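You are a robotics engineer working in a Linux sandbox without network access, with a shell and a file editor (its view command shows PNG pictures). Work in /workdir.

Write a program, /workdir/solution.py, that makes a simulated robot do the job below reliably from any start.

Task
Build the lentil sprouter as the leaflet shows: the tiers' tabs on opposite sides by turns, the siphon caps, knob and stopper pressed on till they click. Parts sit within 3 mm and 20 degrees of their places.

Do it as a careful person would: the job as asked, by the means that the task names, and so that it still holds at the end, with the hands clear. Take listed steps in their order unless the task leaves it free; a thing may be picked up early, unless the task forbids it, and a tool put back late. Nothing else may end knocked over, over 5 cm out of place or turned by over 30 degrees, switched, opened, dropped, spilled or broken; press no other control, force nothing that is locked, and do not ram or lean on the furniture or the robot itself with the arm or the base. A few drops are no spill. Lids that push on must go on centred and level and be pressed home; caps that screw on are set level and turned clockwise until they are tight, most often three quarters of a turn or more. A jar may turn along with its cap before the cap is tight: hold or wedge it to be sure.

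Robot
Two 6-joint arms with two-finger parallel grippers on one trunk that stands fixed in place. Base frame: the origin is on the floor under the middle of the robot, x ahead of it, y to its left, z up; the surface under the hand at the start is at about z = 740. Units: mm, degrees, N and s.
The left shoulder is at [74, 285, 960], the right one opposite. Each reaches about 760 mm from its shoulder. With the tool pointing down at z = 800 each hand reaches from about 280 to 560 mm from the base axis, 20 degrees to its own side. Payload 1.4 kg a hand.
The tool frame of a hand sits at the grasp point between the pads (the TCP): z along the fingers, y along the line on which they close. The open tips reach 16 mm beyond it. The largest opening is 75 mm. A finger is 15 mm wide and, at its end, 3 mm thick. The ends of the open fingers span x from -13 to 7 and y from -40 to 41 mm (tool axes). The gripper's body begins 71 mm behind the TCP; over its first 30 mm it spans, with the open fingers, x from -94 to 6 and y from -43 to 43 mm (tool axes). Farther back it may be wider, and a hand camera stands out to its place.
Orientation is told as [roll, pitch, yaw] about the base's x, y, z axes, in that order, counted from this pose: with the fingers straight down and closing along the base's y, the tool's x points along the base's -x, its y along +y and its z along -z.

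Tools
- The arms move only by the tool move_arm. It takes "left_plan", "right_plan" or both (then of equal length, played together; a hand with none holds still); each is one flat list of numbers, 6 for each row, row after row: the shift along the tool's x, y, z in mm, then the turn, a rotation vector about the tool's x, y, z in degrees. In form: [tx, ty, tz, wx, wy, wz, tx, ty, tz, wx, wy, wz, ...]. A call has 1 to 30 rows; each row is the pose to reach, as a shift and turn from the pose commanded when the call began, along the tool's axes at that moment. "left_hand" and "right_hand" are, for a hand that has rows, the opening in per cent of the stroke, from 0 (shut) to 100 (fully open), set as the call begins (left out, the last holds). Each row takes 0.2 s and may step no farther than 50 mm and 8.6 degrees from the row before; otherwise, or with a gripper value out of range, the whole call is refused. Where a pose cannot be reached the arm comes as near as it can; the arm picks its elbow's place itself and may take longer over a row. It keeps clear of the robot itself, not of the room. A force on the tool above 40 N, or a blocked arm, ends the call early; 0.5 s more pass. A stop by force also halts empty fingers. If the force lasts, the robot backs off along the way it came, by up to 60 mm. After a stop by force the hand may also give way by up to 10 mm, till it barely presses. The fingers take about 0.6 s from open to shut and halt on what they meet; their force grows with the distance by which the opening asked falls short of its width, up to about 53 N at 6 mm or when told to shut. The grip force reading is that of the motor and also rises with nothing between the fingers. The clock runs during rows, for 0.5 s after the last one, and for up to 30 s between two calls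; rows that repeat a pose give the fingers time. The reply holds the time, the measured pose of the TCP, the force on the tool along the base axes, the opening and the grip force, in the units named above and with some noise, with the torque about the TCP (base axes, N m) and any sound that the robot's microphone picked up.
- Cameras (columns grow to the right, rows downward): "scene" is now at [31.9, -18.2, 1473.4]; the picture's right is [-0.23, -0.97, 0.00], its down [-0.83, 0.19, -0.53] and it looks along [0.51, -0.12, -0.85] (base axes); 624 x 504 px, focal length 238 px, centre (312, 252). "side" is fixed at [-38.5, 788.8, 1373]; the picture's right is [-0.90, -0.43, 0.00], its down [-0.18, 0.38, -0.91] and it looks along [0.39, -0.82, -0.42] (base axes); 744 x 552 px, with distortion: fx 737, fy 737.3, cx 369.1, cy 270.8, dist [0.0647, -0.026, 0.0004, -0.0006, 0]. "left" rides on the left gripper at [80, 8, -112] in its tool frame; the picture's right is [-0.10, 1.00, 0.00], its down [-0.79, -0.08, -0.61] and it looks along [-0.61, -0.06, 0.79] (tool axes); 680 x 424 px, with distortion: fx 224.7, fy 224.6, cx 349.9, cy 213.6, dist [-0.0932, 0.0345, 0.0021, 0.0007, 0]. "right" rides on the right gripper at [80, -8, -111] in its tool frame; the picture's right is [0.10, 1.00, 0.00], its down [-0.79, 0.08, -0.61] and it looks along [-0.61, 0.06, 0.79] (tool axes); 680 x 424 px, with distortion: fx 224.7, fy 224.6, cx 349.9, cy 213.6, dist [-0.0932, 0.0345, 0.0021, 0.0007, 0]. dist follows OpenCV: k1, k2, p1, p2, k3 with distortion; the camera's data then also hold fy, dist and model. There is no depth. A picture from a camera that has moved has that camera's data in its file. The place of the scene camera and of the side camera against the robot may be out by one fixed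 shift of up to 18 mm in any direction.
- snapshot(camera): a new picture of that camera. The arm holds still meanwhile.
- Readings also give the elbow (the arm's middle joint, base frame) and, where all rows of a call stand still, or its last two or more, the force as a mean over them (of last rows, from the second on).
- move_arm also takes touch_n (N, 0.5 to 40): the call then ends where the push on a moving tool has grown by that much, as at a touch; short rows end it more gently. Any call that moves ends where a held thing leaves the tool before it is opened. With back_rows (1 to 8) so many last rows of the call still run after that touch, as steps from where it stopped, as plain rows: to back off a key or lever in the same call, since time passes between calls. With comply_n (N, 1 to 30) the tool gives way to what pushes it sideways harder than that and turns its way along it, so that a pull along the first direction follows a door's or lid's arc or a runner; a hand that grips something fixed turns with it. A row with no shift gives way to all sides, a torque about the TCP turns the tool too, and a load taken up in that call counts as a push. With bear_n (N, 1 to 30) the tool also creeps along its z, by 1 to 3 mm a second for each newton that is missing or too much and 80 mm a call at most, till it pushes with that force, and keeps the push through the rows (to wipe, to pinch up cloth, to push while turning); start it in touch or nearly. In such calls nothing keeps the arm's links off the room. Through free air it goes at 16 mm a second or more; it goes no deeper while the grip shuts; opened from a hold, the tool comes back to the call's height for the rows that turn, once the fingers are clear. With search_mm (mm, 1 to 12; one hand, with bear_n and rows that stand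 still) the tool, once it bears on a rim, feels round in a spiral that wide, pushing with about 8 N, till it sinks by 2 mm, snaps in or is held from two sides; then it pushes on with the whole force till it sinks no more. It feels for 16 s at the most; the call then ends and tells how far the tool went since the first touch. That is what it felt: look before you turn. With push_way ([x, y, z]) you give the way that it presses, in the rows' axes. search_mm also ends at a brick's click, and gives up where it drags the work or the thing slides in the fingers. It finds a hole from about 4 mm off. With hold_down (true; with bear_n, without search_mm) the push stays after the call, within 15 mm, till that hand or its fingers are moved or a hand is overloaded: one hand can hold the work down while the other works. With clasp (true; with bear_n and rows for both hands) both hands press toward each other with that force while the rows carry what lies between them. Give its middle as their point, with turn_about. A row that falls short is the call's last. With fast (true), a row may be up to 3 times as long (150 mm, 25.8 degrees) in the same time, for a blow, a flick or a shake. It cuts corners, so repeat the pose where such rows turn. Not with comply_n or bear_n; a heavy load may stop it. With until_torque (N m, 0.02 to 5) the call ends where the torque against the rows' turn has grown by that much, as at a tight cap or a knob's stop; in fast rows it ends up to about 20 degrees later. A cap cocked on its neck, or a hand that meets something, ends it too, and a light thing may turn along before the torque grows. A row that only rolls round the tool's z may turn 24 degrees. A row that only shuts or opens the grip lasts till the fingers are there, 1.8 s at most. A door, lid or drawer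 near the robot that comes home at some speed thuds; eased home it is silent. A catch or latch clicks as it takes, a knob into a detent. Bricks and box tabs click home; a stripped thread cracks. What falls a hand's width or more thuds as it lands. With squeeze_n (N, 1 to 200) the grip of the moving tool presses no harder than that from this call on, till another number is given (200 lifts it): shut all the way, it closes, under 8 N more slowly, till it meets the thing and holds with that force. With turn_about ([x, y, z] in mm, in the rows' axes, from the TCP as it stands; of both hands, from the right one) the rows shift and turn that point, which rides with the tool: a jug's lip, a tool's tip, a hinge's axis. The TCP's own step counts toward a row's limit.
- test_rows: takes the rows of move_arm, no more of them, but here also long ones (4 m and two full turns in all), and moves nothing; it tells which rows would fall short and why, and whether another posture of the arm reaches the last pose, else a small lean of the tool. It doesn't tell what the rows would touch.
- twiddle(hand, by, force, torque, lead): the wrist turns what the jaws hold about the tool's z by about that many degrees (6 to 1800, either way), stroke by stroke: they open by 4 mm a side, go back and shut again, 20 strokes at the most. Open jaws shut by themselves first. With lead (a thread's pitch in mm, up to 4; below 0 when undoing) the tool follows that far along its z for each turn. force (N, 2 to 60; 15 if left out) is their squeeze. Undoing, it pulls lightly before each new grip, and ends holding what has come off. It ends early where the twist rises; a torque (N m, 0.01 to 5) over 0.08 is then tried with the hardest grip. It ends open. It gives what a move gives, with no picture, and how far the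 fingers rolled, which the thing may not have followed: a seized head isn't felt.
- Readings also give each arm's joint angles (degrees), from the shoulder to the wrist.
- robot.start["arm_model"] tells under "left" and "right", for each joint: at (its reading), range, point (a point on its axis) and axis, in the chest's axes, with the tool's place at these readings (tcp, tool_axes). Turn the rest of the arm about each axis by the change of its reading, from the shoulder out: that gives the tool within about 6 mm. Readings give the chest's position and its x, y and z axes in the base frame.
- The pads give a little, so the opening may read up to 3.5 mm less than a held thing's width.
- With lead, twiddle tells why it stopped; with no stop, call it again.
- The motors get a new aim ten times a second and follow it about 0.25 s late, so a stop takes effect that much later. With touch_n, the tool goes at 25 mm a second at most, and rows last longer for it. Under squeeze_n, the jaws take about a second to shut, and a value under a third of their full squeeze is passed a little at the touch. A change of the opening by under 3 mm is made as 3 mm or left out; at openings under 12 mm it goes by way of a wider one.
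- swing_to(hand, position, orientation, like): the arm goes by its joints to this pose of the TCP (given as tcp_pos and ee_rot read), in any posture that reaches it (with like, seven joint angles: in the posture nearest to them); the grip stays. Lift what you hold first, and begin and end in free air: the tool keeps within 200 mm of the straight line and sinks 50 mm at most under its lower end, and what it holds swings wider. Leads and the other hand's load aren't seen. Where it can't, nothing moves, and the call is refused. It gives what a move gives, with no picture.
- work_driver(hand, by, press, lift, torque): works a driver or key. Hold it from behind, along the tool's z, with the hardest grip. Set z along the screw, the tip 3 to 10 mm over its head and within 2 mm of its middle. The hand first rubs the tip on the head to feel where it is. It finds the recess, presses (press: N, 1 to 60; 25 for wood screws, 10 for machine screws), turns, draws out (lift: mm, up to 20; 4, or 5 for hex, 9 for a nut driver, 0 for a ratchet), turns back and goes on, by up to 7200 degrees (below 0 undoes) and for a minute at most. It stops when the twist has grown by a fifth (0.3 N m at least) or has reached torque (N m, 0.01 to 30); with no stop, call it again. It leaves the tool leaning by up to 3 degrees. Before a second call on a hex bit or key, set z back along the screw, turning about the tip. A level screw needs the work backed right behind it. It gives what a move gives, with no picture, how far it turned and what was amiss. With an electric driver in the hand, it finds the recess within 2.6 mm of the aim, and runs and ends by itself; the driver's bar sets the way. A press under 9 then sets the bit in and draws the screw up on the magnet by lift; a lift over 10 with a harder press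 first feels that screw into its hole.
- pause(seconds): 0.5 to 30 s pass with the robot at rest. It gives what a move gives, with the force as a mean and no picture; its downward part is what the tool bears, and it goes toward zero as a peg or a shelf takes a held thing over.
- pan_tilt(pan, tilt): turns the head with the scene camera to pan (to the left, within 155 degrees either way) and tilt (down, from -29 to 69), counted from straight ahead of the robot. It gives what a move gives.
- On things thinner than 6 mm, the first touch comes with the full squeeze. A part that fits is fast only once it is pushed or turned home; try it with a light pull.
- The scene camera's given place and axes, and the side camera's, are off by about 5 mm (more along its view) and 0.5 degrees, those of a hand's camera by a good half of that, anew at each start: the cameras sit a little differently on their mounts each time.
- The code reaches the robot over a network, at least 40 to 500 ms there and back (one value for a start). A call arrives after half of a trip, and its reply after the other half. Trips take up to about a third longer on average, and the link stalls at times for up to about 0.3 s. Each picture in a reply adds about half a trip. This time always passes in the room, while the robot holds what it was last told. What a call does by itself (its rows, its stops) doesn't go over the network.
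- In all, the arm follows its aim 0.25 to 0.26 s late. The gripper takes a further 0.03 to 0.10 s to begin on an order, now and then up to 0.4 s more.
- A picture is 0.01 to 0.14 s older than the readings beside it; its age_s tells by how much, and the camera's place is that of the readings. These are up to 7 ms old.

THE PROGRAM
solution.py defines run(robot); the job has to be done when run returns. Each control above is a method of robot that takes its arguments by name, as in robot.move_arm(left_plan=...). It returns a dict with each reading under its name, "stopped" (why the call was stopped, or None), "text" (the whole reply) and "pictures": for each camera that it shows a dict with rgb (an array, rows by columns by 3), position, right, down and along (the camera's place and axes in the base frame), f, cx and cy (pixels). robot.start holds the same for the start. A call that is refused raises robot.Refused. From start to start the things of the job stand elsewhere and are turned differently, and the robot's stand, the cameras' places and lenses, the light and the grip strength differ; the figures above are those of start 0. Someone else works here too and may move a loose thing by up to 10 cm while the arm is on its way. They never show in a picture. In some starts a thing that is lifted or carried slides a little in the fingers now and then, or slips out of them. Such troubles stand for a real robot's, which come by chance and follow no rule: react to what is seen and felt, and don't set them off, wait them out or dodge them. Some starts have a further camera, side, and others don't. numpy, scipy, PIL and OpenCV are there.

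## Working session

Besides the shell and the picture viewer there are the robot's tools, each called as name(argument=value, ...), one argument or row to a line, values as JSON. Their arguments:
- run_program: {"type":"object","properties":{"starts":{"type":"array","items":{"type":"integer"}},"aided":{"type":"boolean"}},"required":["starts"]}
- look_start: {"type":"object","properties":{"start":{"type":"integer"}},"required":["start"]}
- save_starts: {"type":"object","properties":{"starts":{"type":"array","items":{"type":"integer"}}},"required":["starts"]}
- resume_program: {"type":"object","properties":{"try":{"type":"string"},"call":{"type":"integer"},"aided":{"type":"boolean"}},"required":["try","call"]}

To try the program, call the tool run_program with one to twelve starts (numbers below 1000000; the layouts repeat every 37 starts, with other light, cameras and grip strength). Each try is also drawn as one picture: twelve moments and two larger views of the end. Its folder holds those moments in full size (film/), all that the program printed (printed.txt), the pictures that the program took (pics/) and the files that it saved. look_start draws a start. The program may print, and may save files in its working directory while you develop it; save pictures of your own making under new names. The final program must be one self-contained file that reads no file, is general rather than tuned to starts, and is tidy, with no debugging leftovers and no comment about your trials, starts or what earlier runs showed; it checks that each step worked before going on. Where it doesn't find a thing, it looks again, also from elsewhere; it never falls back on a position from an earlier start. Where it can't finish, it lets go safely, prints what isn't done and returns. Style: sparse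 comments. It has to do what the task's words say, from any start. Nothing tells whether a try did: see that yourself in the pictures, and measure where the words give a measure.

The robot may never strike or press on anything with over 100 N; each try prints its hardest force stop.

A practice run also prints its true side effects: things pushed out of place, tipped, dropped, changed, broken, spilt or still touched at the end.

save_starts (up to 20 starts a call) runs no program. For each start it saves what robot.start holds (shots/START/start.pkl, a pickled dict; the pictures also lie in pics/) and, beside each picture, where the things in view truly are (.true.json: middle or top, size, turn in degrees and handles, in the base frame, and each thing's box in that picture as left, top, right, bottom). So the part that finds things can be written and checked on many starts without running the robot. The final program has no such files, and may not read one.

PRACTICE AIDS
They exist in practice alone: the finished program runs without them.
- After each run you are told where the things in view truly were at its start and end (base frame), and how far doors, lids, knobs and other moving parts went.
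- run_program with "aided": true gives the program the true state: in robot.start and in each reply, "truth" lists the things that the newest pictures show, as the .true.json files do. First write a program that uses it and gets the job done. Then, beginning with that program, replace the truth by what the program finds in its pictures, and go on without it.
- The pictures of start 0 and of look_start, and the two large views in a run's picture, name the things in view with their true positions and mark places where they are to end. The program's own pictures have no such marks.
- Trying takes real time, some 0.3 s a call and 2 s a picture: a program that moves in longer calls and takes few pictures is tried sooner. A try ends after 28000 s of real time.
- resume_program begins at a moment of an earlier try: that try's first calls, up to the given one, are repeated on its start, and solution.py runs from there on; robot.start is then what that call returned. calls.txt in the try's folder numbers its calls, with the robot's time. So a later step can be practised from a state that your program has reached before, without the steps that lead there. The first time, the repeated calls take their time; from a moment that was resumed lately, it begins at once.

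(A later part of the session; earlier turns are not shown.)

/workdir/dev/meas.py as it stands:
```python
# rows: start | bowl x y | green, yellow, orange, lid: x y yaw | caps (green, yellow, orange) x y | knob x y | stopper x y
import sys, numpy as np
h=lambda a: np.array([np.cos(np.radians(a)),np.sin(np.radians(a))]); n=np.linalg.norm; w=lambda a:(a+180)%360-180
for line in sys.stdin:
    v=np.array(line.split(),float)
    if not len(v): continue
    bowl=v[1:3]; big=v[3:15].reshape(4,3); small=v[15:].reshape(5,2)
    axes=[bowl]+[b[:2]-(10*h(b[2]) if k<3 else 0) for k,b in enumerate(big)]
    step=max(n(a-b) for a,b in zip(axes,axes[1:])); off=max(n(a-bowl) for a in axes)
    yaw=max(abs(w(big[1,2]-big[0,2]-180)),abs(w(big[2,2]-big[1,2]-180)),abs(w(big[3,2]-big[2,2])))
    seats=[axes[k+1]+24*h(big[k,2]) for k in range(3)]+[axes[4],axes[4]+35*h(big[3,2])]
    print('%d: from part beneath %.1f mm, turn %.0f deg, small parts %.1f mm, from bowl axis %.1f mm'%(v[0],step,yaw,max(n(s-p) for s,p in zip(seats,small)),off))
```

run_program(
  starts=[7411,12007,27182,39916,52501,74209,141421,223607,332041,456791,599999,765432],
  aided=false,
)

```text
start 7411: the program ran to its end; ended at 697 s after 384 calls; force stops 0; side effects: none; picture: runs/061_start7411/film.png
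truly, at the start (base frame, mm): sprouter catch bowl middle [508.0, -118.0, 765.0], turned -89.0 degrees; green sprouting tier middle [540.0, -290.0, 761.0], turned -9.0 degrees; yellow sprouting tier middle [366.0, 108.0, 761.0], turned 86.0 degrees; orange sprouting tier middle [535.0, 54.0, 761.0], turned 11.0 degrees; sprouter lid middle [317.0, -355.0, 752.0], turned -113.0 degrees; siphon cap middle [363.0, -161.0, 751.0], turned -107.0 degrees; siphon cap middle [427.0, -164.0, 751.0], turned -117.0 degrees; siphon cap middle [283.0, -239.0, 749.0], turned 76.0 degrees; wooden lid knob middle [323.0, -28.0, 754.0], turned -125.0 degrees; filler stopper middle [346.0, -232.0, 752.0], turned -160.0 degrees; vent cap middle [307.0, 259.0, 748.0], turned -89.0 degrees; hand wheel middle [497.0, 257.0, 752.0], turned -89.0 degrees; stuffer crosshead middle [402.0, 320.0, 751.0], turned -85.0 degrees; wing nut middle [310.0, 399.0, 750.0], turned -59.0 degrees; stuffer piston middle [541.0, 352.0, 822.0], turned -149.0 degrees
truly, at the end (base frame, mm): sprouter catch bowl middle [508.0, -118.0, 765.0], turned -89.0 degrees; green sprouting tier middle [509.0, -128.0, 805.0], turned -90.0 degrees; yellow sprouting tier middle [509.0, -109.0, 841.0], turned 89.0 degrees; orange sprouting tier middle [510.0, -129.0, 877.0], turned -88.0 degrees; sprouter lid middle [509.0, -119.0, 904.0], turned -89.0 degrees; siphon cap middle [510.0, -143.0, 877.0], turned 35.0 degrees; siphon cap middle [508.0, -142.0, 805.0], turned -157.0 degrees; siphon cap middle [510.0, -95.0, 841.0], turned -164.0 degrees; wooden lid knob middle [509.0, -119.0, 916.0], turned -14.0 degrees; filler stopper middle [509.0, -154.0, 915.0], turned -19.0 degrees; wing nut middle [309.0, 484.0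, 750.0], turned -119.0 degrees; wing nut middle [310.0, 399.0, 750.0], turned -59.0 degrees; stuffing nozzle middle [339.0, 584.0, 751.0], turned -89.0 degrees; vent cap middle [307.0, 259.0, 748.0], turned -89.0 degrees; stuffer crosshead middle [402.0, 320.0, 751.0], turned -85.0 degrees; stuffer stand middle [500.0, 512.0, 824.0], turned -89.0 degrees
Trouble: the siphon cap is not where it was.
The sprouter is built.

start 12007: the program ran to its end; ended at 652 s after 442 calls; force stops 0; side effects: none; picture: runs/061_start12007/film.png
truly, at the start (base frame, mm): sprouter catch bowl middle [543.0, -224.0, 765.0], turned -89.0 degrees; green sprouting tier middle [576.0, -396.0, 761.0], turned -9.0 degrees; yellow sprouting tier middle [400.0, 13.0, 761.0], turned 61.0 degrees; orange sprouting tier middle [571.0, -52.0, 761.0], turned 11.0 degrees; sprouter lid middle [365.0, -431.0, 752.0], turned 23.0 degrees; siphon cap middle [422.0, -145.0, 749.0], turned 104.0 degrees; siphon cap middle [414.0, -201.0, 751.0], turned -87.0 degrees; siphon cap middle [455.0, -306.0, 749.0], turned -44.0 degrees; wooden lid knob middle [314.0, -116.0, 754.0], turned -124.0 degrees; filler stopper middle [384.0, -272.0, 752.0], turned 60.0 degrees; vent cap middle [343.0, 153.0, 748.0], turned -89.0 degrees; stuffer crosshead middle [437.0, 214.0, 751.0], turned -85.0 degrees; hand wheel middle [533.0, 151.0, 752.0], turned -89.0 degrees; wing nut middle [346.0, 293.0, 750.0], turned -59.0 degrees; stuffer piston middle [576.0, 246.0, 822.0], turned -149.0 degrees
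truly, at the end (base frame, mm): sprouter catch bowl middle [543.0, -224.0, 765.0], turned -89.0 degrees; green sprouting tier middle [544.0, -234.0, 805.0], turned -88.0 degrees; yellow sprouting tier middle [542.0, -215.0, 841.0], turned 94.0 degrees; orange sprouting tier middle [544.0, -236.0, 877.0], turned -84.0 degrees; sprouter lid middle [544.0, -225.0, 904.0], turned -85.0 degrees; siphon cap middle [541.0, -201.0, 841.0], turned -10.0 degrees; siphon cap middle [546.0, -250.0, 877.0], turned -13.0 degrees; siphon cap middle [545.0, -248.0, 805.0], turned 60.0 degrees; wooden lid knob middle [544.0, -225.0, 916.0], turned -19.0 degrees; filler stopper middle [547.0, -260.0, 915.0], turned -173.0 degrees; wing nut middle [345.0, 378.0, 750.0], turned -119.0 degrees; stuffing nozzle middle [374.0, 478.0, 751.0], turned -89.0 degrees; wing nut middle [346.0, 293.0, 750.0], turned -59.0 degrees; piston seal middle [436.0, 604.0, 745.0], turned -89.0 degrees; vent cap middle [343.0, 153.0, 748.0], turned -89.0 degrees; stuffer crosshead middle [437.0, 214.0, 751.0], turned -85.0 degrees
The sprouter is built.

start 27182: the program ran to its end; ended at 743 s after 440 calls; force stops 0; side effects: none; picture: runs/061_start27182/film.png
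truly, at the start (base frame, mm): sprouter catch bowl middle [508.0, -189.0, 765.0], turned -89.0 degrees; green sprouting tier middle [540.0, -360.0, 761.0], turned -9.0 degrees; yellow sprouting tier middle [354.0, 61.0, 761.0], turned -124.0 degrees; orange sprouting tier middle [524.0, -2.0, 761.0], turned 27.0 degrees; sprouter lid middle [340.0, -382.0, 752.0], turned 137.0 degrees; siphon cap middle [424.0, -74.0, 749.0], turned 136.0 degrees; siphon cap middle [370.0, -155.0, 751.0], turned -113.0 degrees; siphon cap middle [427.0, -289.0, 749.0], turned 99.0 degrees; wooden lid knob middle [328.0, -206.0, 754.0], turned -33.0 degrees; filler stopper middle [273.0, -320.0, 752.0], turned 156.0 degrees; vent cap middle [307.0, 188.0, 748.0], turned -89.0 degrees; stuffer crosshead middle [402.0, 250.0, 751.0], turned -85.0 degrees; hand wheel middle [497.0, 186.0, 752.0], turned -89.0 degrees; wing nut middle [310.0, 328.0, 750.0], turned -59.0 degrees; stuffer piston middle [541.0, 282.0, 822.0], turned -149.0 degrees
truly, at the end (base frame, mm): sprouter catch bowl middle [508.0, -189.0, 765.0], turned -89.0 degrees; green sprouting tier middle [508.0, -200.0, 805.0], turned -90.0 degrees; yellow sprouting tier middle [508.0, -181.0, 841.0], turned 90.0 degrees; orange sprouting tier middle [510.0, -201.0, 877.0], turned -87.0 degrees; sprouter lid middle [509.0, -190.0, 904.0], turned -87.0 degrees; siphon cap middle [508.0, -167.0, 841.0], turned -131.0 degrees; siphon cap middle [510.0, -215.0, 877.0], turned 19.0 degrees; siphon cap middle [508.0, -214.0, 805.0], turned -70.0 degrees; wooden lid knob middle [509.0, -190.0, 916.0], turned 91.0 degrees; filler stopper middle [511.0, -225.0, 915.0], turned -51.0 degrees; wing nut middle [309.0, 413.0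, 750.0], turned -119.0 degrees; stuffing nozzle middle [339.0, 514.0, 751.0], turned -89.0 degrees; wing nut middle [310.0, 328.0, 750.0], turned -59.0 degrees; piston seal middle [401.0, 640.0, 745.0], turned -89.0 degrees; vent cap middle [307.0, 188.0, 748.0], turned -89.0 degrees; stuffer crosshead middle [402.0, 250.0, 751.0], turned -85.0 degrees
The sprouter is built.

start 39916: the program ran to its end; ended at 655 s after 409 calls; force stops 0; side effects: none; picture: runs/061_start39916/film.png
truly, at the start (base frame, mm): sprouter catch bowl middle [508.0, -118.0, 765.0], turned -89.0 degrees; green sprouting tier middle [540.0, -290.0, 761.0], turned -9.0 degrees; yellow sprouting tier middle [353.0, 117.0, 761.0], turned 82.0 degrees; orange sprouting tier middle [526.0, 65.0, 761.0], turned 33.0 degrees; sprouter lid middle [372.0, -372.0, 752.0], turned -19.0 degrees; siphon cap middle [430.0, -11.0, 749.0], turned -70.0 degrees; siphon cap middle [409.0, -215.0, 751.0], turned -91.0 degrees; siphon cap middle [346.0, -203.0, 751.0], turned -87.0 degrees; wooden lid knob middle [357.0, -55.0, 754.0], turned -125.0 degrees; filler stopper middle [332.0, -151.0, 752.0], turned 170.0 degrees; vent cap middle [307.0, 259.0, 748.0], turned -89.0 degrees; stuffer crosshead middle [402.0, 320.0, 751.0], turned -85.0 degrees; hand wheel middle [497.0, 257.0, 752.0], turned -89.0 degrees; wing nut middle [310.0, 399.0, 750.0], turned -59.0 degrees; stuffer piston middle [541.0, 352.0, 822.0], turned -149.0 degrees
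truly, at the end (base frame, mm): sprouter catch bowl middle [508.0, -118.0, 765.0], turned -89.0 degrees; green sprouting tier middle [508.0, -129.0, 805.0], turned -89.0 degrees; yellow sprouting tier middle [508.0, -109.0, 841.0], turned 90.0 degrees; orange sprouting tier middle [509.0, -129.0, 877.0], turned -86.0 degrees; sprouter lid middle [508.0, -118.0, 904.0], turned -86.0 degrees; siphon cap middle [508.0, -143.0, 805.0], turned 92.0 degrees; siphon cap middle [508.0, -95.0, 841.0], turned 60.0 degrees; siphon cap middle [510.0, -143.0, 877.0], turned 56.0 degrees; wooden lid knob middle [508.0, -118.0, 916.0], turned -21.0 degrees; filler stopper middle [511.0, -153.0, 915.0], turned -75.0 degrees; wing nut middle [309.0, 484.0, 750.0], turned -119.0 degrees; wing nut middle [310.0, 399.0, 750.0], turned -59.0 degrees; stuffing nozzle middle [339.0, 584.0, 751.0], turned -89.0 degrees; vent cap middle [307.0, 259.0, 748.0], turned -89.0 degrees; stuffer crosshead middle [402.0, 320.0, 751.0], turned -85.0 degrees; stuffer stand middle [500.0, 512.0, 824.0], turned -89.0 degrees
Trouble: the yellow tier is not where it was.
The sprouter is built.

start 52501: the program ran to its end; ended at 652 s after 437 calls; force stops 0; side effects: none; picture: runs/061_start52501/film.png
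truly, at the start (base frame, mm): sprouter catch bowl middle [648.0, -192.0, 765.0], turned -102.0 degrees; green sprouting tier middle [682.0, -360.0, 761.0], turned -9.0 degrees; yellow sprouting tier middle [496.0, 26.0, 761.0], turned 45.0 degrees; orange sprouting tier middle [677.0, -17.0, 761.0], turned 11.0 degrees; sprouter lid middle [499.0, -420.0, 752.0], turned -58.0 degrees; siphon cap middle [561.0, -76.0, 749.0], turned -52.0 degrees; siphon cap middle [500.0, -121.0, 751.0], turned -113.0 degrees; siphon cap middle [537.0, -143.0, 749.0], turned 60.0 degrees; wooden lid knob middle [447.0, -158.0, 754.0], turned 30.0 degrees; filler stopper middle [552.0, -328.0, 752.0], turned -123.0 degrees; wing nut middle [451.0, 413.0, 750.0], turned -119.0 degrees; wing nut middle [452.0, 328.0, 750.0], turned -59.0 degrees; stuffing nozzle middle [480.0, 514.0, 751.0], turned -89.0 degrees; vent cap middle [449.0, 188.0, 748.0], turned -89.0 degrees; stuffer crosshead middle [543.0, 250.0, 751.0], turned -85.0 degrees; stuffer stand middle [641.0, 441.0, 824.0], turned -89.0 degrees
truly, at the end (base frame, mm): sprouter catch bowl middle [611.0, -226.0, 765.0], turned -102.0 degrees; green sprouting tier middle [611.0, -236.0, 805.0], turned -89.0 degrees; yellow sprouting tier middle [612.0, -217.0, 841.0], turned 89.0 degrees; orange sprouting tier middle [611.0, -237.0, 877.0], turned -90.0 degrees; sprouter lid middle [610.0, -227.0, 904.0], turned -91.0 degrees; siphon cap middle [612.0, -203.0, 841.0], turned -137.0 degrees; siphon cap middle [611.0, -251.0, 877.0], turned -76.0 degrees; siphon cap middle [612.0, -250.0, 805.0], turned -39.0 degrees; wooden lid knob middle [610.0, -227.0, 916.0], turned 139.0 degrees; filler stopper middle [610.0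, -262.0, 915.0], turned -165.0 degrees; wing nut middle [451.0, 413.0, 750.0], turned -119.0 degrees; wing nut middle [452.0, 328.0, 750.0], turned -59.0 degrees; stuffing nozzle middle [480.0, 514.0, 751.0], turned -89.0 degrees
The sprouter is built.

start 74209: the program ran to its end; ended at 780 s after 408 calls; force stops 0; side effects: none; picture: runs/061_start74209/film.png
truly, at the start (base frame, mm): sprouter catch bowl middle [508.0, -189.0, 765.0], turned -89.0 degrees; green sprouting tier middle [540.0, -360.0, 761.0], turned -9.0 degrees; yellow sprouting tier middle [354.0, 61.0, 761.0], turned -124.0 degrees; orange sprouting tier middle [524.0, -2.0, 761.0], turned 27.0 degrees; sprouter lid middle [340.0, -382.0, 752.0], turned 137.0 degrees; siphon cap middle [424.0, -74.0, 749.0], turned 136.0 degrees; siphon cap middle [370.0, -155.0, 751.0], turned -113.0 degrees; siphon cap middle [427.0, -289.0, 749.0], turned 99.0 degrees; wooden lid knob middle [328.0, -206.0, 754.0], turned -33.0 degrees; filler stopper middle [273.0, -320.0, 752.0], turned 156.0 degrees; vent cap middle [307.0, 188.0, 748.0], turned -89.0 degrees; stuffer crosshead middle [402.0, 250.0, 751.0], turned -85.0 degrees; hand wheel middle [497.0, 186.0, 752.0], turned -89.0 degrees; wing nut middle [310.0, 328.0, 750.0], turned -59.0 degrees; stuffer piston middle [541.0, 282.0, 822.0], turned -149.0 degrees
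truly, at the end (base frame, mm): sprouter catch bowl middle [508.0, -189.0, 765.0], turned -89.0 degrees; green sprouting tier middle [509.0, -200.0, 805.0], turned -87.0 degrees; yellow sprouting tier middle [508.0, -181.0, 841.0], turned 93.0 degrees; orange sprouting tier middle [509.0, -201.0, 877.0], turned -86.0 degrees; sprouter lid middle [508.0, -191.0, 904.0], turned -85.0 degrees; siphon cap middle [507.0, -167.0, 841.0], turned -125.0 degrees; siphon cap middle [510.0, -215.0, 877.0], turned 20.0 degrees; siphon cap middle [510.0, -214.0, 805.0], turned -7.0 degrees; wooden lid knob middle [508.0, -191.0, 916.0], turned 91.0 degrees; filler stopper middle [511.0, -225.0, 915.0], turned -49.0 degrees; wing nut middle [309.0, 413.0, 750.0], turned -119.0 degrees; stuffing nozzle middle [339.0, 514.0, 751.0], turned -89.0 degrees; wing nut middle [310.0, 328.0, 750.0], turned -59.0 degrees; piston seal middle [401.0, 640.0, 745.0], turned -89.0 degrees; vent cap middle [307.0, 188.0, 748.0], turned -89.0 degrees; stuffer crosshead middle [402.0, 250.0, 751.0], turned -85.0 degrees
The sprouter is built.

start 141421: the program ran to its end; ended at 614 s after 415 calls; force stops 0; side effects: none; picture: runs/061_start141421/film.png
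truly, at the start (base frame, mm): sprouter catch bowl middle [543.0, 176.0, 765.0], turned -44.0 degrees; green sprouting tier middle [686.0, 61.0, 761.0], turned 10.0 degrees; yellow sprouting tier middle [294.0, 239.0, 761.0], turned 101.0 degrees; orange sprouting tier middle [440.0, 317.0, 761.0], turned 56.0 degrees; sprouter lid middle [592.0, -120.0, 752.0], turned -26.0 degrees; siphon cap middle [394.0, 118.0, 749.0], turned -26.0 degrees; siphon cap middle [446.0, 77.0, 751.0], turned -37.0 degrees; siphon cap middle [565.0, 62.0, 749.0], turned 52.0 degrees; wooden lid knob middle [363.0, 66.0, 754.0], turned -16.0 degrees; filler stopper middle [488.0, 29.0, 752.0], turned -84.0 degrees; hand wheel middle [270.0, 433.0, 752.0], turned -44.0 degrees; stuffer crosshead middle [157.0, 410.0, 751.0], turned -40.0 degrees; stuffer piston middle [234.0, 532.0, 822.0], turned -104.0 degrees; wing nut middle [37.0, 402.0, 750.0], turned -14.0 degrees; leaflet middle [716.0, 354.0, 873.0], turned -44.0 degrees
truly, at the end (base frame, mm): sprouter catch bowl middle [543.0, 175.0, 765.0], turned -44.0 degrees; green sprouting tier middle [549.0, 168.0, 805.0], turned -47.0 degrees; yellow sprouting tier middle [535.0, 182.0, 841.0], turned 130.0 degrees; orange sprouting tier middle [549.0, 167.0, 877.0], turned -50.0 degrees; sprouter lid middle [543.0, 176.0, 904.0], turned -49.0 degrees; siphon cap middle [526.0, 193.0, 841.0], turned -67.0 degrees; siphon cap middle [558.0, 157.0, 877.0], turned 4.0 degrees; siphon cap middle [559.0, 157.0, 805.0], turned -172.0 degrees; wooden lid knob middle [543.0, 176.0, 916.0], turned 65.0 degrees; filler stopper middle [566.0, 149.0, 915.0], turned -64.0 degrees; stuffer crosshead middle [157.0, 410.0, 751.0], turned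 -40.0 degrees; hand wheel middle [270.0, 433.0, 752.0], turned -44.0 degrees; wing nut middle [37.0, 402.0, 750.0], turned -14.0 degrees; stuffer piston middle [234.0, 532.0, 822.0], turned -104.0 degrees
The sprouter is built.

start 223607: the program ran to its end; ended at 606 s after 389 calls; force stops 0; side effects: none; picture: runs/061_start223607/film.png
truly, at the start (base frame, mm): sprouter catch bowl middle [543.0, -224.0, 765.0], turned -89.0 degrees; green sprouting tier middle [570.0, -478.0, 761.0], turned -132.0 degrees; yellow sprouting tier middle [410.0, -5.0, 761.0], turned 67.0 degrees; orange sprouting tier middle [571.0, -52.0, 761.0], turned 11.0 degrees; sprouter lid middle [401.0, -416.0, 752.0], turned -69.0 degrees; siphon cap middle [453.0, -145.0, 751.0], turned -78.0 degrees; siphon cap middle [399.0, -225.0, 751.0], turned -95.0 degrees; siphon cap middle [470.0, -337.0, 749.0], turned 59.0 degrees; wooden lid knob middle [326.0, -237.0, 754.0], turned -15.0 degrees; filler stopper middle [353.0, -310.0, 752.0], turned 21.0 degrees; vent cap middle [343.0, 153.0, 748.0], turned -89.0 degrees; stuffer crosshead middle [437.0, 214.0, 751.0], turned -85.0 degrees; hand wheel middle [533.0, 151.0, 752.0], turned -89.0 degrees; wing nut middle [346.0, 293.0, 750.0], turned -59.0 degrees; stuffer piston middle [576.0, 246.0, 822.0], turned -149.0 degrees
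truly, at the end (base frame, mm): sprouter catch bowl middle [543.0, -224.0, 765.0], turned -89.0 degrees; green sprouting tier middle [543.0, -235.0, 805.0], turned -90.0 degrees; yellow sprouting tier middle [544.0, -216.0, 841.0], turned 90.0 degrees; orange sprouting tier middle [544.0, -234.0, 877.0], turned -88.0 degrees; sprouter lid middle [544.0, -224.0, 904.0], turned -90.0 degrees; siphon cap middle [544.0, -202.0, 841.0], turned -118.0 degrees; siphon cap middle [545.0, -248.0, 877.0], turned -36.0 degrees; siphon cap middle [543.0, -249.0, 805.0], turned 47.0 degrees; wooden lid knob middle [544.0, -224.0, 916.0], turned 113.0 degrees; filler stopper middle [544.0, -259.0, 915.0], turned 150.0 degrees; wing nut middle [344.0, 378.0, 750.0], turned -119.0 degrees; stuffing nozzle middle [374.0, 478.0, 751.0], turned -89.0 degrees; wing nut middle [346.0, 293.0, 750.0], turned -59.0 degrees; piston seal middle [436.0, 604.0, 745.0], turned -89.0 degrees
The sprouter is built.

start 332041: the program ran to its end; ended at 775 s after 404 calls; force stops 0; side effects: none; picture: runs/061_start332041/film.png
truly, at the start (base frame, mm): sprouter catch bowl middle [508.0, -189.0, 765.0], turned -89.0 degrees; green sprouting tier middle [540.0, -360.0, 761.0], turned -9.0 degrees; yellow sprouting tier middle [367.0, 39.0, 761.0], turned 49.0 degrees; orange sprouting tier middle [533.0, -13.0, 761.0], turned 29.0 degrees; sprouter lid middle [366.0, -381.0, 752.0], turned -69.0 degrees; siphon cap middle [368.0, -132.0, 749.0], turned -97.0 degrees; siphon cap middle [341.0, -223.0, 749.0], turned -52.0 degrees; siphon cap middle [436.0, -291.0, 751.0], turned -102.0 degrees; wooden lid knob middle [287.0, -79.0, 754.0], turned 59.0 degrees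; filler stopper middle [285.0, -168.0, 752.0], turned 62.0 degrees; vent cap middle [307.0, 188.0, 748.0], turned -89.0 degrees; hand wheel middle [497.0, 186.0, 752.0], turned -89.0 degrees; stuffer crosshead middle [402.0, 250.0, 751.0], turned -85.0 degrees; wing nut middle [310.0, 328.0, 750.0], turned -59.0 degrees; stuffer piston middle [541.0, 282.0, 822.0], turned -149.0 degrees
truly, at the end (base frame, mm): sprouter catch bowl middle [508.0, -189.0, 765.0], turned -89.0 degrees; green sprouting tier middle [509.0, -200.0, 805.0], turned -89.0 degrees; yellow sprouting tier middle [509.0, -180.0, 841.0], turned 93.0 degrees; orange sprouting tier middle [509.0, -200.0, 877.0], turned -87.0 degrees; sprouter lid middle [508.0, -189.0, 904.0], turned -87.0 degrees; siphon cap middle [509.0, -214.0, 805.0], turned -23.0 degrees; siphon cap middle [510.0, -214.0, 877.0], turned 71.0 degrees; siphon cap middle [509.0, -166.0, 841.0], turned -68.0 degrees; wooden lid knob middle [508.0, -189.0, 916.0], turned 76.0 degrees; filler stopper middle [510.0, -224.0, 915.0], turned 43.0 degrees; wing nut middle [309.0, 413.0, 750.0], turned -119.0 degrees; wing nut middle [310.0, 328.0, 750.0], turned -59.0 degrees; stuffing nozzle middle [339.0, 514.0, 751.0], turned -89.0 degrees; vent cap middle [307.0, 188.0, 748.0], turned -89.0 degrees; piston seal middle [401.0, 640.0, 745.0], turned -89.0 degrees; stuffer crosshead middle [402.0, 250.0, 751.0], turned -85.0 degrees
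Trouble: the knob is not where it was.
The sprouter is built.

start 456791: the program ran to its end; ended at 1004 s after 532 calls; force stops 0; side effects: none; picture: runs/061_start456791/film.png
truly, at the start (base frame, mm): sprouter catch bowl middle [543.0, 176.0, 765.0], turned -44.0 degrees; green sprouting tier middle [687.0, 77.0, 761.0], turned 36.0 degrees; yellow sprouting tier middle [256.0, 244.0, 761.0], turned 137.0 degrees; orange sprouting tier middle [454.0, 314.0, 761.0], turned 83.0 degrees; sprouter lid middle [578.0, -61.0, 752.0], turned -24.0 degrees; siphon cap middle [390.0, 155.0, 749.0], turned 140.0 degrees; siphon cap middle [426.0, 212.0, 749.0], turned 102.0 degrees; siphon cap middle [533.0, 57.0, 749.0], turned -146.0 degrees; wooden lid knob middle [417.0, 32.0, 754.0], turned -51.0 degrees; filler stopper middle [472.0, 6.0, 752.0], turned -80.0 degrees; hand wheel middle [270.0, 433.0, 752.0], turned -44.0 degrees; stuffer crosshead middle [157.0, 410.0, 751.0], turned -40.0 degrees; stuffer piston middle [234.0, 532.0, 822.0], turned -104.0 degrees; leaflet middle [716.0, 354.0, 873.0], turned -44.0 degrees
truly, at the end (base frame, mm): sprouter catch bowl middle [543.0, 176.0, 765.0], turned -44.0 degrees; green sprouting tier middle [550.0, 168.0, 805.0], turned -45.0 degrees; yellow sprouting tier middle [535.0, 182.0, 841.0], turned 132.0 degrees; orange sprouting tier middle [549.0, 168.0, 877.0], turned -51.0 degrees; sprouter lid middle [544.0, 176.0, 904.0], turned -50.0 degrees; siphon cap middle [558.0, 157.0, 877.0], turned 155.0 degrees; siphon cap middle [526.0, 193.0, 841.0], turned -159.0 degrees; siphon cap middle [560.0, 158.0, 805.0], turned 142.0 degrees; wooden lid knob middle [544.0,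 176.0, 916.0], turned 40.0 degrees; filler stopper middle [566.0, 149.0, 915.0], turned -29.0 degrees; hand wheel middle [270.0, 433.0, 752.0], turned -44.0 degrees; stuffer crosshead middle [157.0, 410.0, 751.0], turned -40.0 degrees; stuffer piston middle [234.0, 532.0, 822.0], turned -104.0 degrees
Trouble: the siphon cap is not where it was.
The sprouter is built.

start 599999: the program ran to its end; ended at 625 s after 439 calls; force stops 0; side effects: none; picture: runs/061_start599999/film.png
truly, at the start (base frame, mm): sprouter catch bowl middle [543.0, 176.0, 765.0], turned -44.0 degrees; green sprouting tier middle [686.0, 61.0, 761.0], turned 10.0 degrees; yellow sprouting tier middle [294.0, 239.0, 761.0], turned 101.0 degrees; orange sprouting tier middle [440.0, 317.0, 761.0], turned 56.0 degrees; sprouter lid middle [592.0, -120.0, 752.0], turned -26.0 degrees; siphon cap middle [394.0, 118.0, 749.0], turned -26.0 degrees; siphon cap middle [446.0, 77.0, 751.0], turned -37.0 degrees; siphon cap middle [565.0, 62.0, 749.0], turned 52.0 degrees; wooden lid knob middle [363.0, 66.0, 754.0], turned -16.0 degrees; filler stopper middle [488.0, 29.0, 752.0], turned -84.0 degrees; hand wheel middle [270.0, 433.0, 752.0], turned -44.0 degrees; stuffer crosshead middle [157.0, 410.0, 751.0], turned -40.0 degrees; stuffer piston middle [234.0, 532.0, 822.0], turned -104.0 degrees; leaflet middle [716.0, 354.0, 873.0], turned -44.0 degrees
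truly, at the end (base frame, mm): sprouter catch bowl middle [543.0, 175.0, 765.0], turned -44.0 degrees; green sprouting tier middle [549.0, 169.0, 805.0], turned -45.0 degrees; yellow sprouting tier middle [535.0, 185.0, 841.0], turned 132.0 degrees; orange sprouting tier middle [549.0, 169.0, 877.0], turned -49.0 degrees; sprouter lid middle [544.0, 176.0, 904.0], turned -49.0 degrees; siphon cap middle [526.0, 195.0, 841.0], turned -56.0 degrees; siphon cap middle [558.0, 159.0, 877.0], turned -7.0 degrees; siphon cap middle [559.0, 159.0, 805.0], turned 116.0 degrees; wooden lid knob middle [544.0, 176.0, 916.0], turned 94.0 degrees; filler stopper middle [567.0, 150.0, 915.0], turned -44.0 degrees; stuffer crosshead middle [157.0, 410.0, 751.0], turned -40.0 degrees; hand wheel middle [270.0, 433.0, 752.0], turned -44.0 degrees; stuffer piston middle [234.0, 532.0, 822.0], turned -104.0 degrees
The sprouter is built.

start 765432: the program ran to its end; ended at 813 s after 447 calls; force stops 0; side effects: none; picture: runs/061_start765432/film.png
truly, at the start (base frame, mm): sprouter catch bowl middle [543.0, 176.0, 765.0], turned -44.0 degrees; green sprouting tier middle [687.0, 77.0, 761.0], turned 36.0 degrees; yellow sprouting tier middle [278.0, 247.0, 761.0], turned 115.0 degrees; orange sprouting tier middle [439.0, 300.0, 761.0], turned 87.0 degrees; sprouter lid middle [578.0, -61.0, 752.0], turned -24.0 degrees; siphon cap middle [395.0, 142.0, 749.0], turned 33.0 degrees; siphon cap middle [487.0, 74.0, 751.0], turned -39.0 degrees; siphon cap middle [567.0, 48.0, 749.0], turned -147.0 degrees; wooden lid knob middle [387.0, 10.0, 754.0], turned -121.0 degrees; filler stopper middle [341.0, 97.0, 752.0], turned 21.0 degrees;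 hand wheel middle [270.0, 433.0, 752.0], turned -44.0 degrees; stuffer crosshead middle [157.0, 410.0, 751.0], turned -40.0 degrees; stuffer piston middle [234.0, 532.0, 822.0], turned -104.0 degrees
truly, at the end (base frame, mm): sprouter catch bowl middle [513.0, 152.0, 765.0], turned -46.0 degrees; green sprouting tier middle [521.0, 144.0, 805.0], turned -46.0 degrees; yellow sprouting tier middle [507.0, 158.0, 841.0], turned 132.0 degrees; orange sprouting tier middle [520.0, 144.0, 877.0], turned -50.0 degrees; sprouter lid middle [513.0, 152.0, 904.0], turned -49.0 degrees; siphon cap middle [530.0, 134.0, 805.0], turned -35.0 degrees; siphon cap middle [529.0, 133.0, 877.0], turned 50.0 degrees; siphon cap middle [498.0, 168.0, 841.0], turned 153.0 degrees; wooden lid knob middle [513.0, 152.0, 916.0], turned -30.0 degrees; filler stopper middle [536.0, 126.0, 915.0], turned 120.0 degrees; stuffer crosshead middle [157.0, 410.0, 751.0], turned -40.0 degrees; hand wheel middle [270.0, 433.0, 752.0], turned -44.0 degrees; stuffer piston middle [234.0, 532.0, 822.0], turned -104.0 degrees
The sprouter is built.
```

```bash
cd /workdir && python dev/meas.py <<'E'
7411 508 -118 509 -128 -90 509 -109 89 510 -129 -88 509 -119 -89 508 -142 510 -95 510 -143 509 -119 509 -154
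12007 543 -224 544 -234 -88 542 -215 94 544 -236 -84 544 -225 -85 545 -248 541 -201 546 -250 544 -225 547 -260
27182 508 -189 508 -200 -90 508 -181 90 510 -201 -87 509 -190 -87 508 -214 508 -167 510 -215 509 -190 511 -225
39916 508 -118 508 -129 -89 508 -109 90 509 -129 -86 508 -118 -86 508 -143 508 -95 510 -143 508 -118 511 -153
52501 611 -226 611 -236 -89 612 -217 89 611 -237 -90 610 -227 -91 612 -250 612 -203 611 -251 610 -227 610 -262
74209 508 -189 509 -200 -87 508 -181 93 509 -201 -86 508 -191 -85 510 -214 507 -167 510 -215 508 -191 511 -225
141421 543 175 549 168 -47 535 182 130 549 167 -50 543 176 -49 559 157 526 193 558 157 543 176 566 149
223607 543 -224 543 -235 -90 544 -216 90 544 -234 -88 544 -224 -90 543 -249 544 -202 545 -248 544 -224 544 -259
332041 508 -189 509 -200 -89 509 -180 93 509 -200 -87 508 -189 -87 509 -214 509 -166 510 -214 508 -189 510 -224
456791 543 176 550 168 -45 535 182 132 549 168 -51 544 176 -50 560 158 526 193 558 157 544 176 566 149
599999 543 175 549 169 -45 535 185 132 549 169 -49 544 176 -49 559 159 526 195 558 159 544 176 567 150
765432 513 152 521 144 -46 507 158 132 520 144 -50 513 152 -49 530 134 498 168 529 133 513 152 536 126
E
cmp solution.py dev/final_v4.py && cmp solution.py runs/061_start7411/solution.py && echo "tested file in place"
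```

```text
7411: from part beneath 1.0 mm, turn 3 deg, small parts 1.0 mm, from bowl axis 1.9 mm
12007: from part beneath 1.5 mm, turn 2 deg, small parts 0.5 mm, from bowl axis 2.1 mm
27182: from part beneath 1.5 mm, turn 3 deg, small parts 0.7 mm, from bowl axis 2.5 mm
39916: from part beneath 1.1 mm, turn 4 deg, small parts 0.6 mm, from bowl axis 1.1 mm
52501: from part beneath 1.4 mm, turn 2 deg, small parts 0.8 mm, from bowl axis 1.4 mm
74209: from part beneath 1.1 mm, turn 1 deg, small parts 0.9 mm, from bowl axis 2.1 mm
141421: from part beneath 1.4 mm, turn 3 deg, small parts 0.9 mm, from bowl axis 1.7 mm
223607: from part beneath 2.0 mm, turn 2 deg, small parts 0.5 mm, from bowl axis 2.2 mm
332041: from part beneath 1.3 mm, turn 2 deg, small parts 0.7 mm, from bowl axis 1.8 mm
456791: from part beneath 1.6 mm, turn 3 deg, small parts 0.7 mm, from bowl axis 1.9 mm
599999: from part beneath 1.7 mm, turn 3 deg, small parts 0.6 mm, from bowl axis 2.9 mm
765432: from part beneath 1.3 mm, turn 2 deg, small parts 0.7 mm, from bowl axis 1.6 mm
tested file in place
```

View /workdir/runs/061_start456791/film.png

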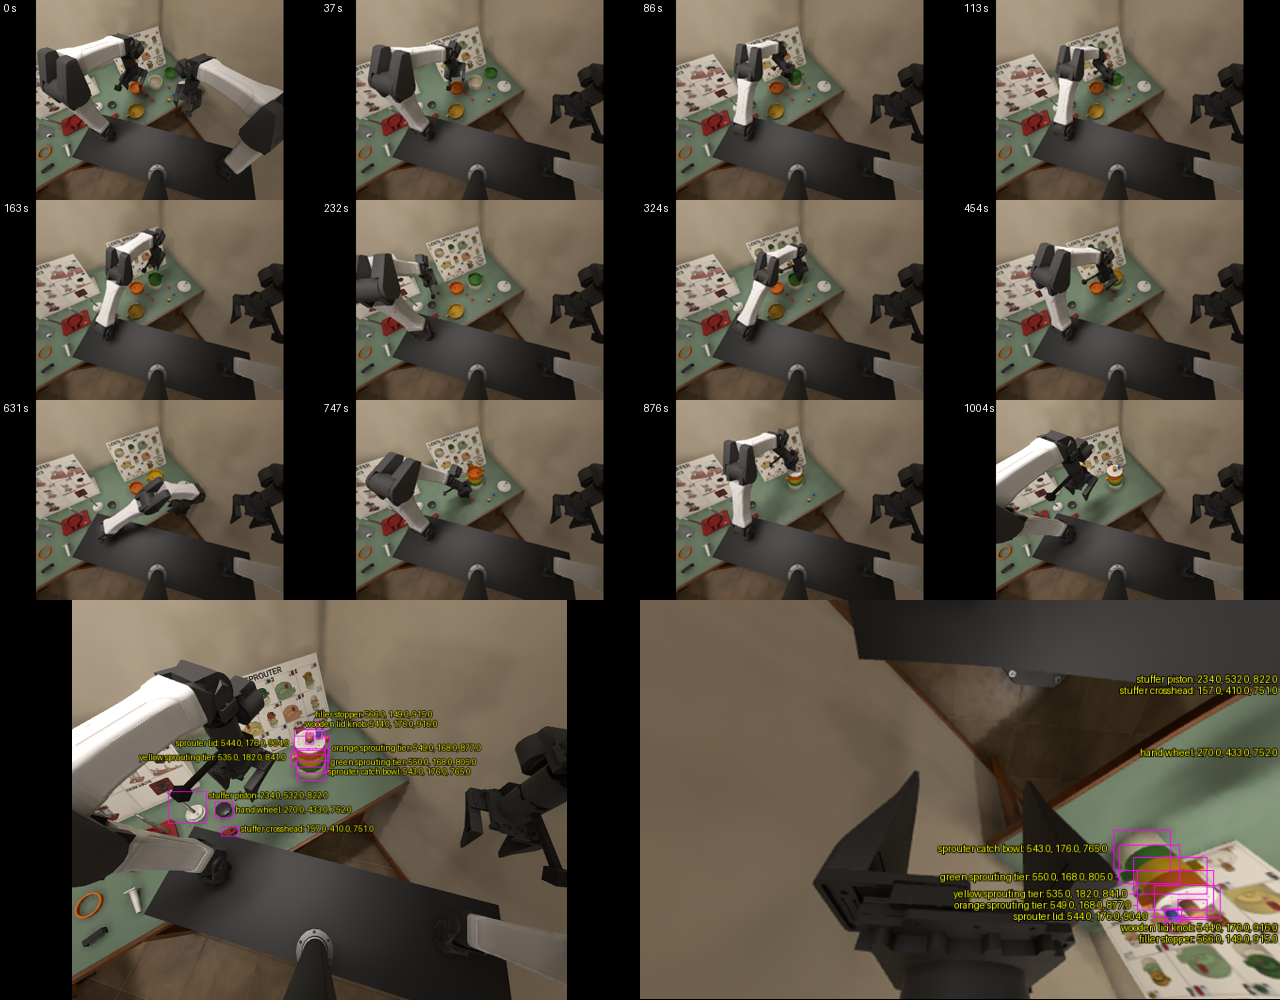

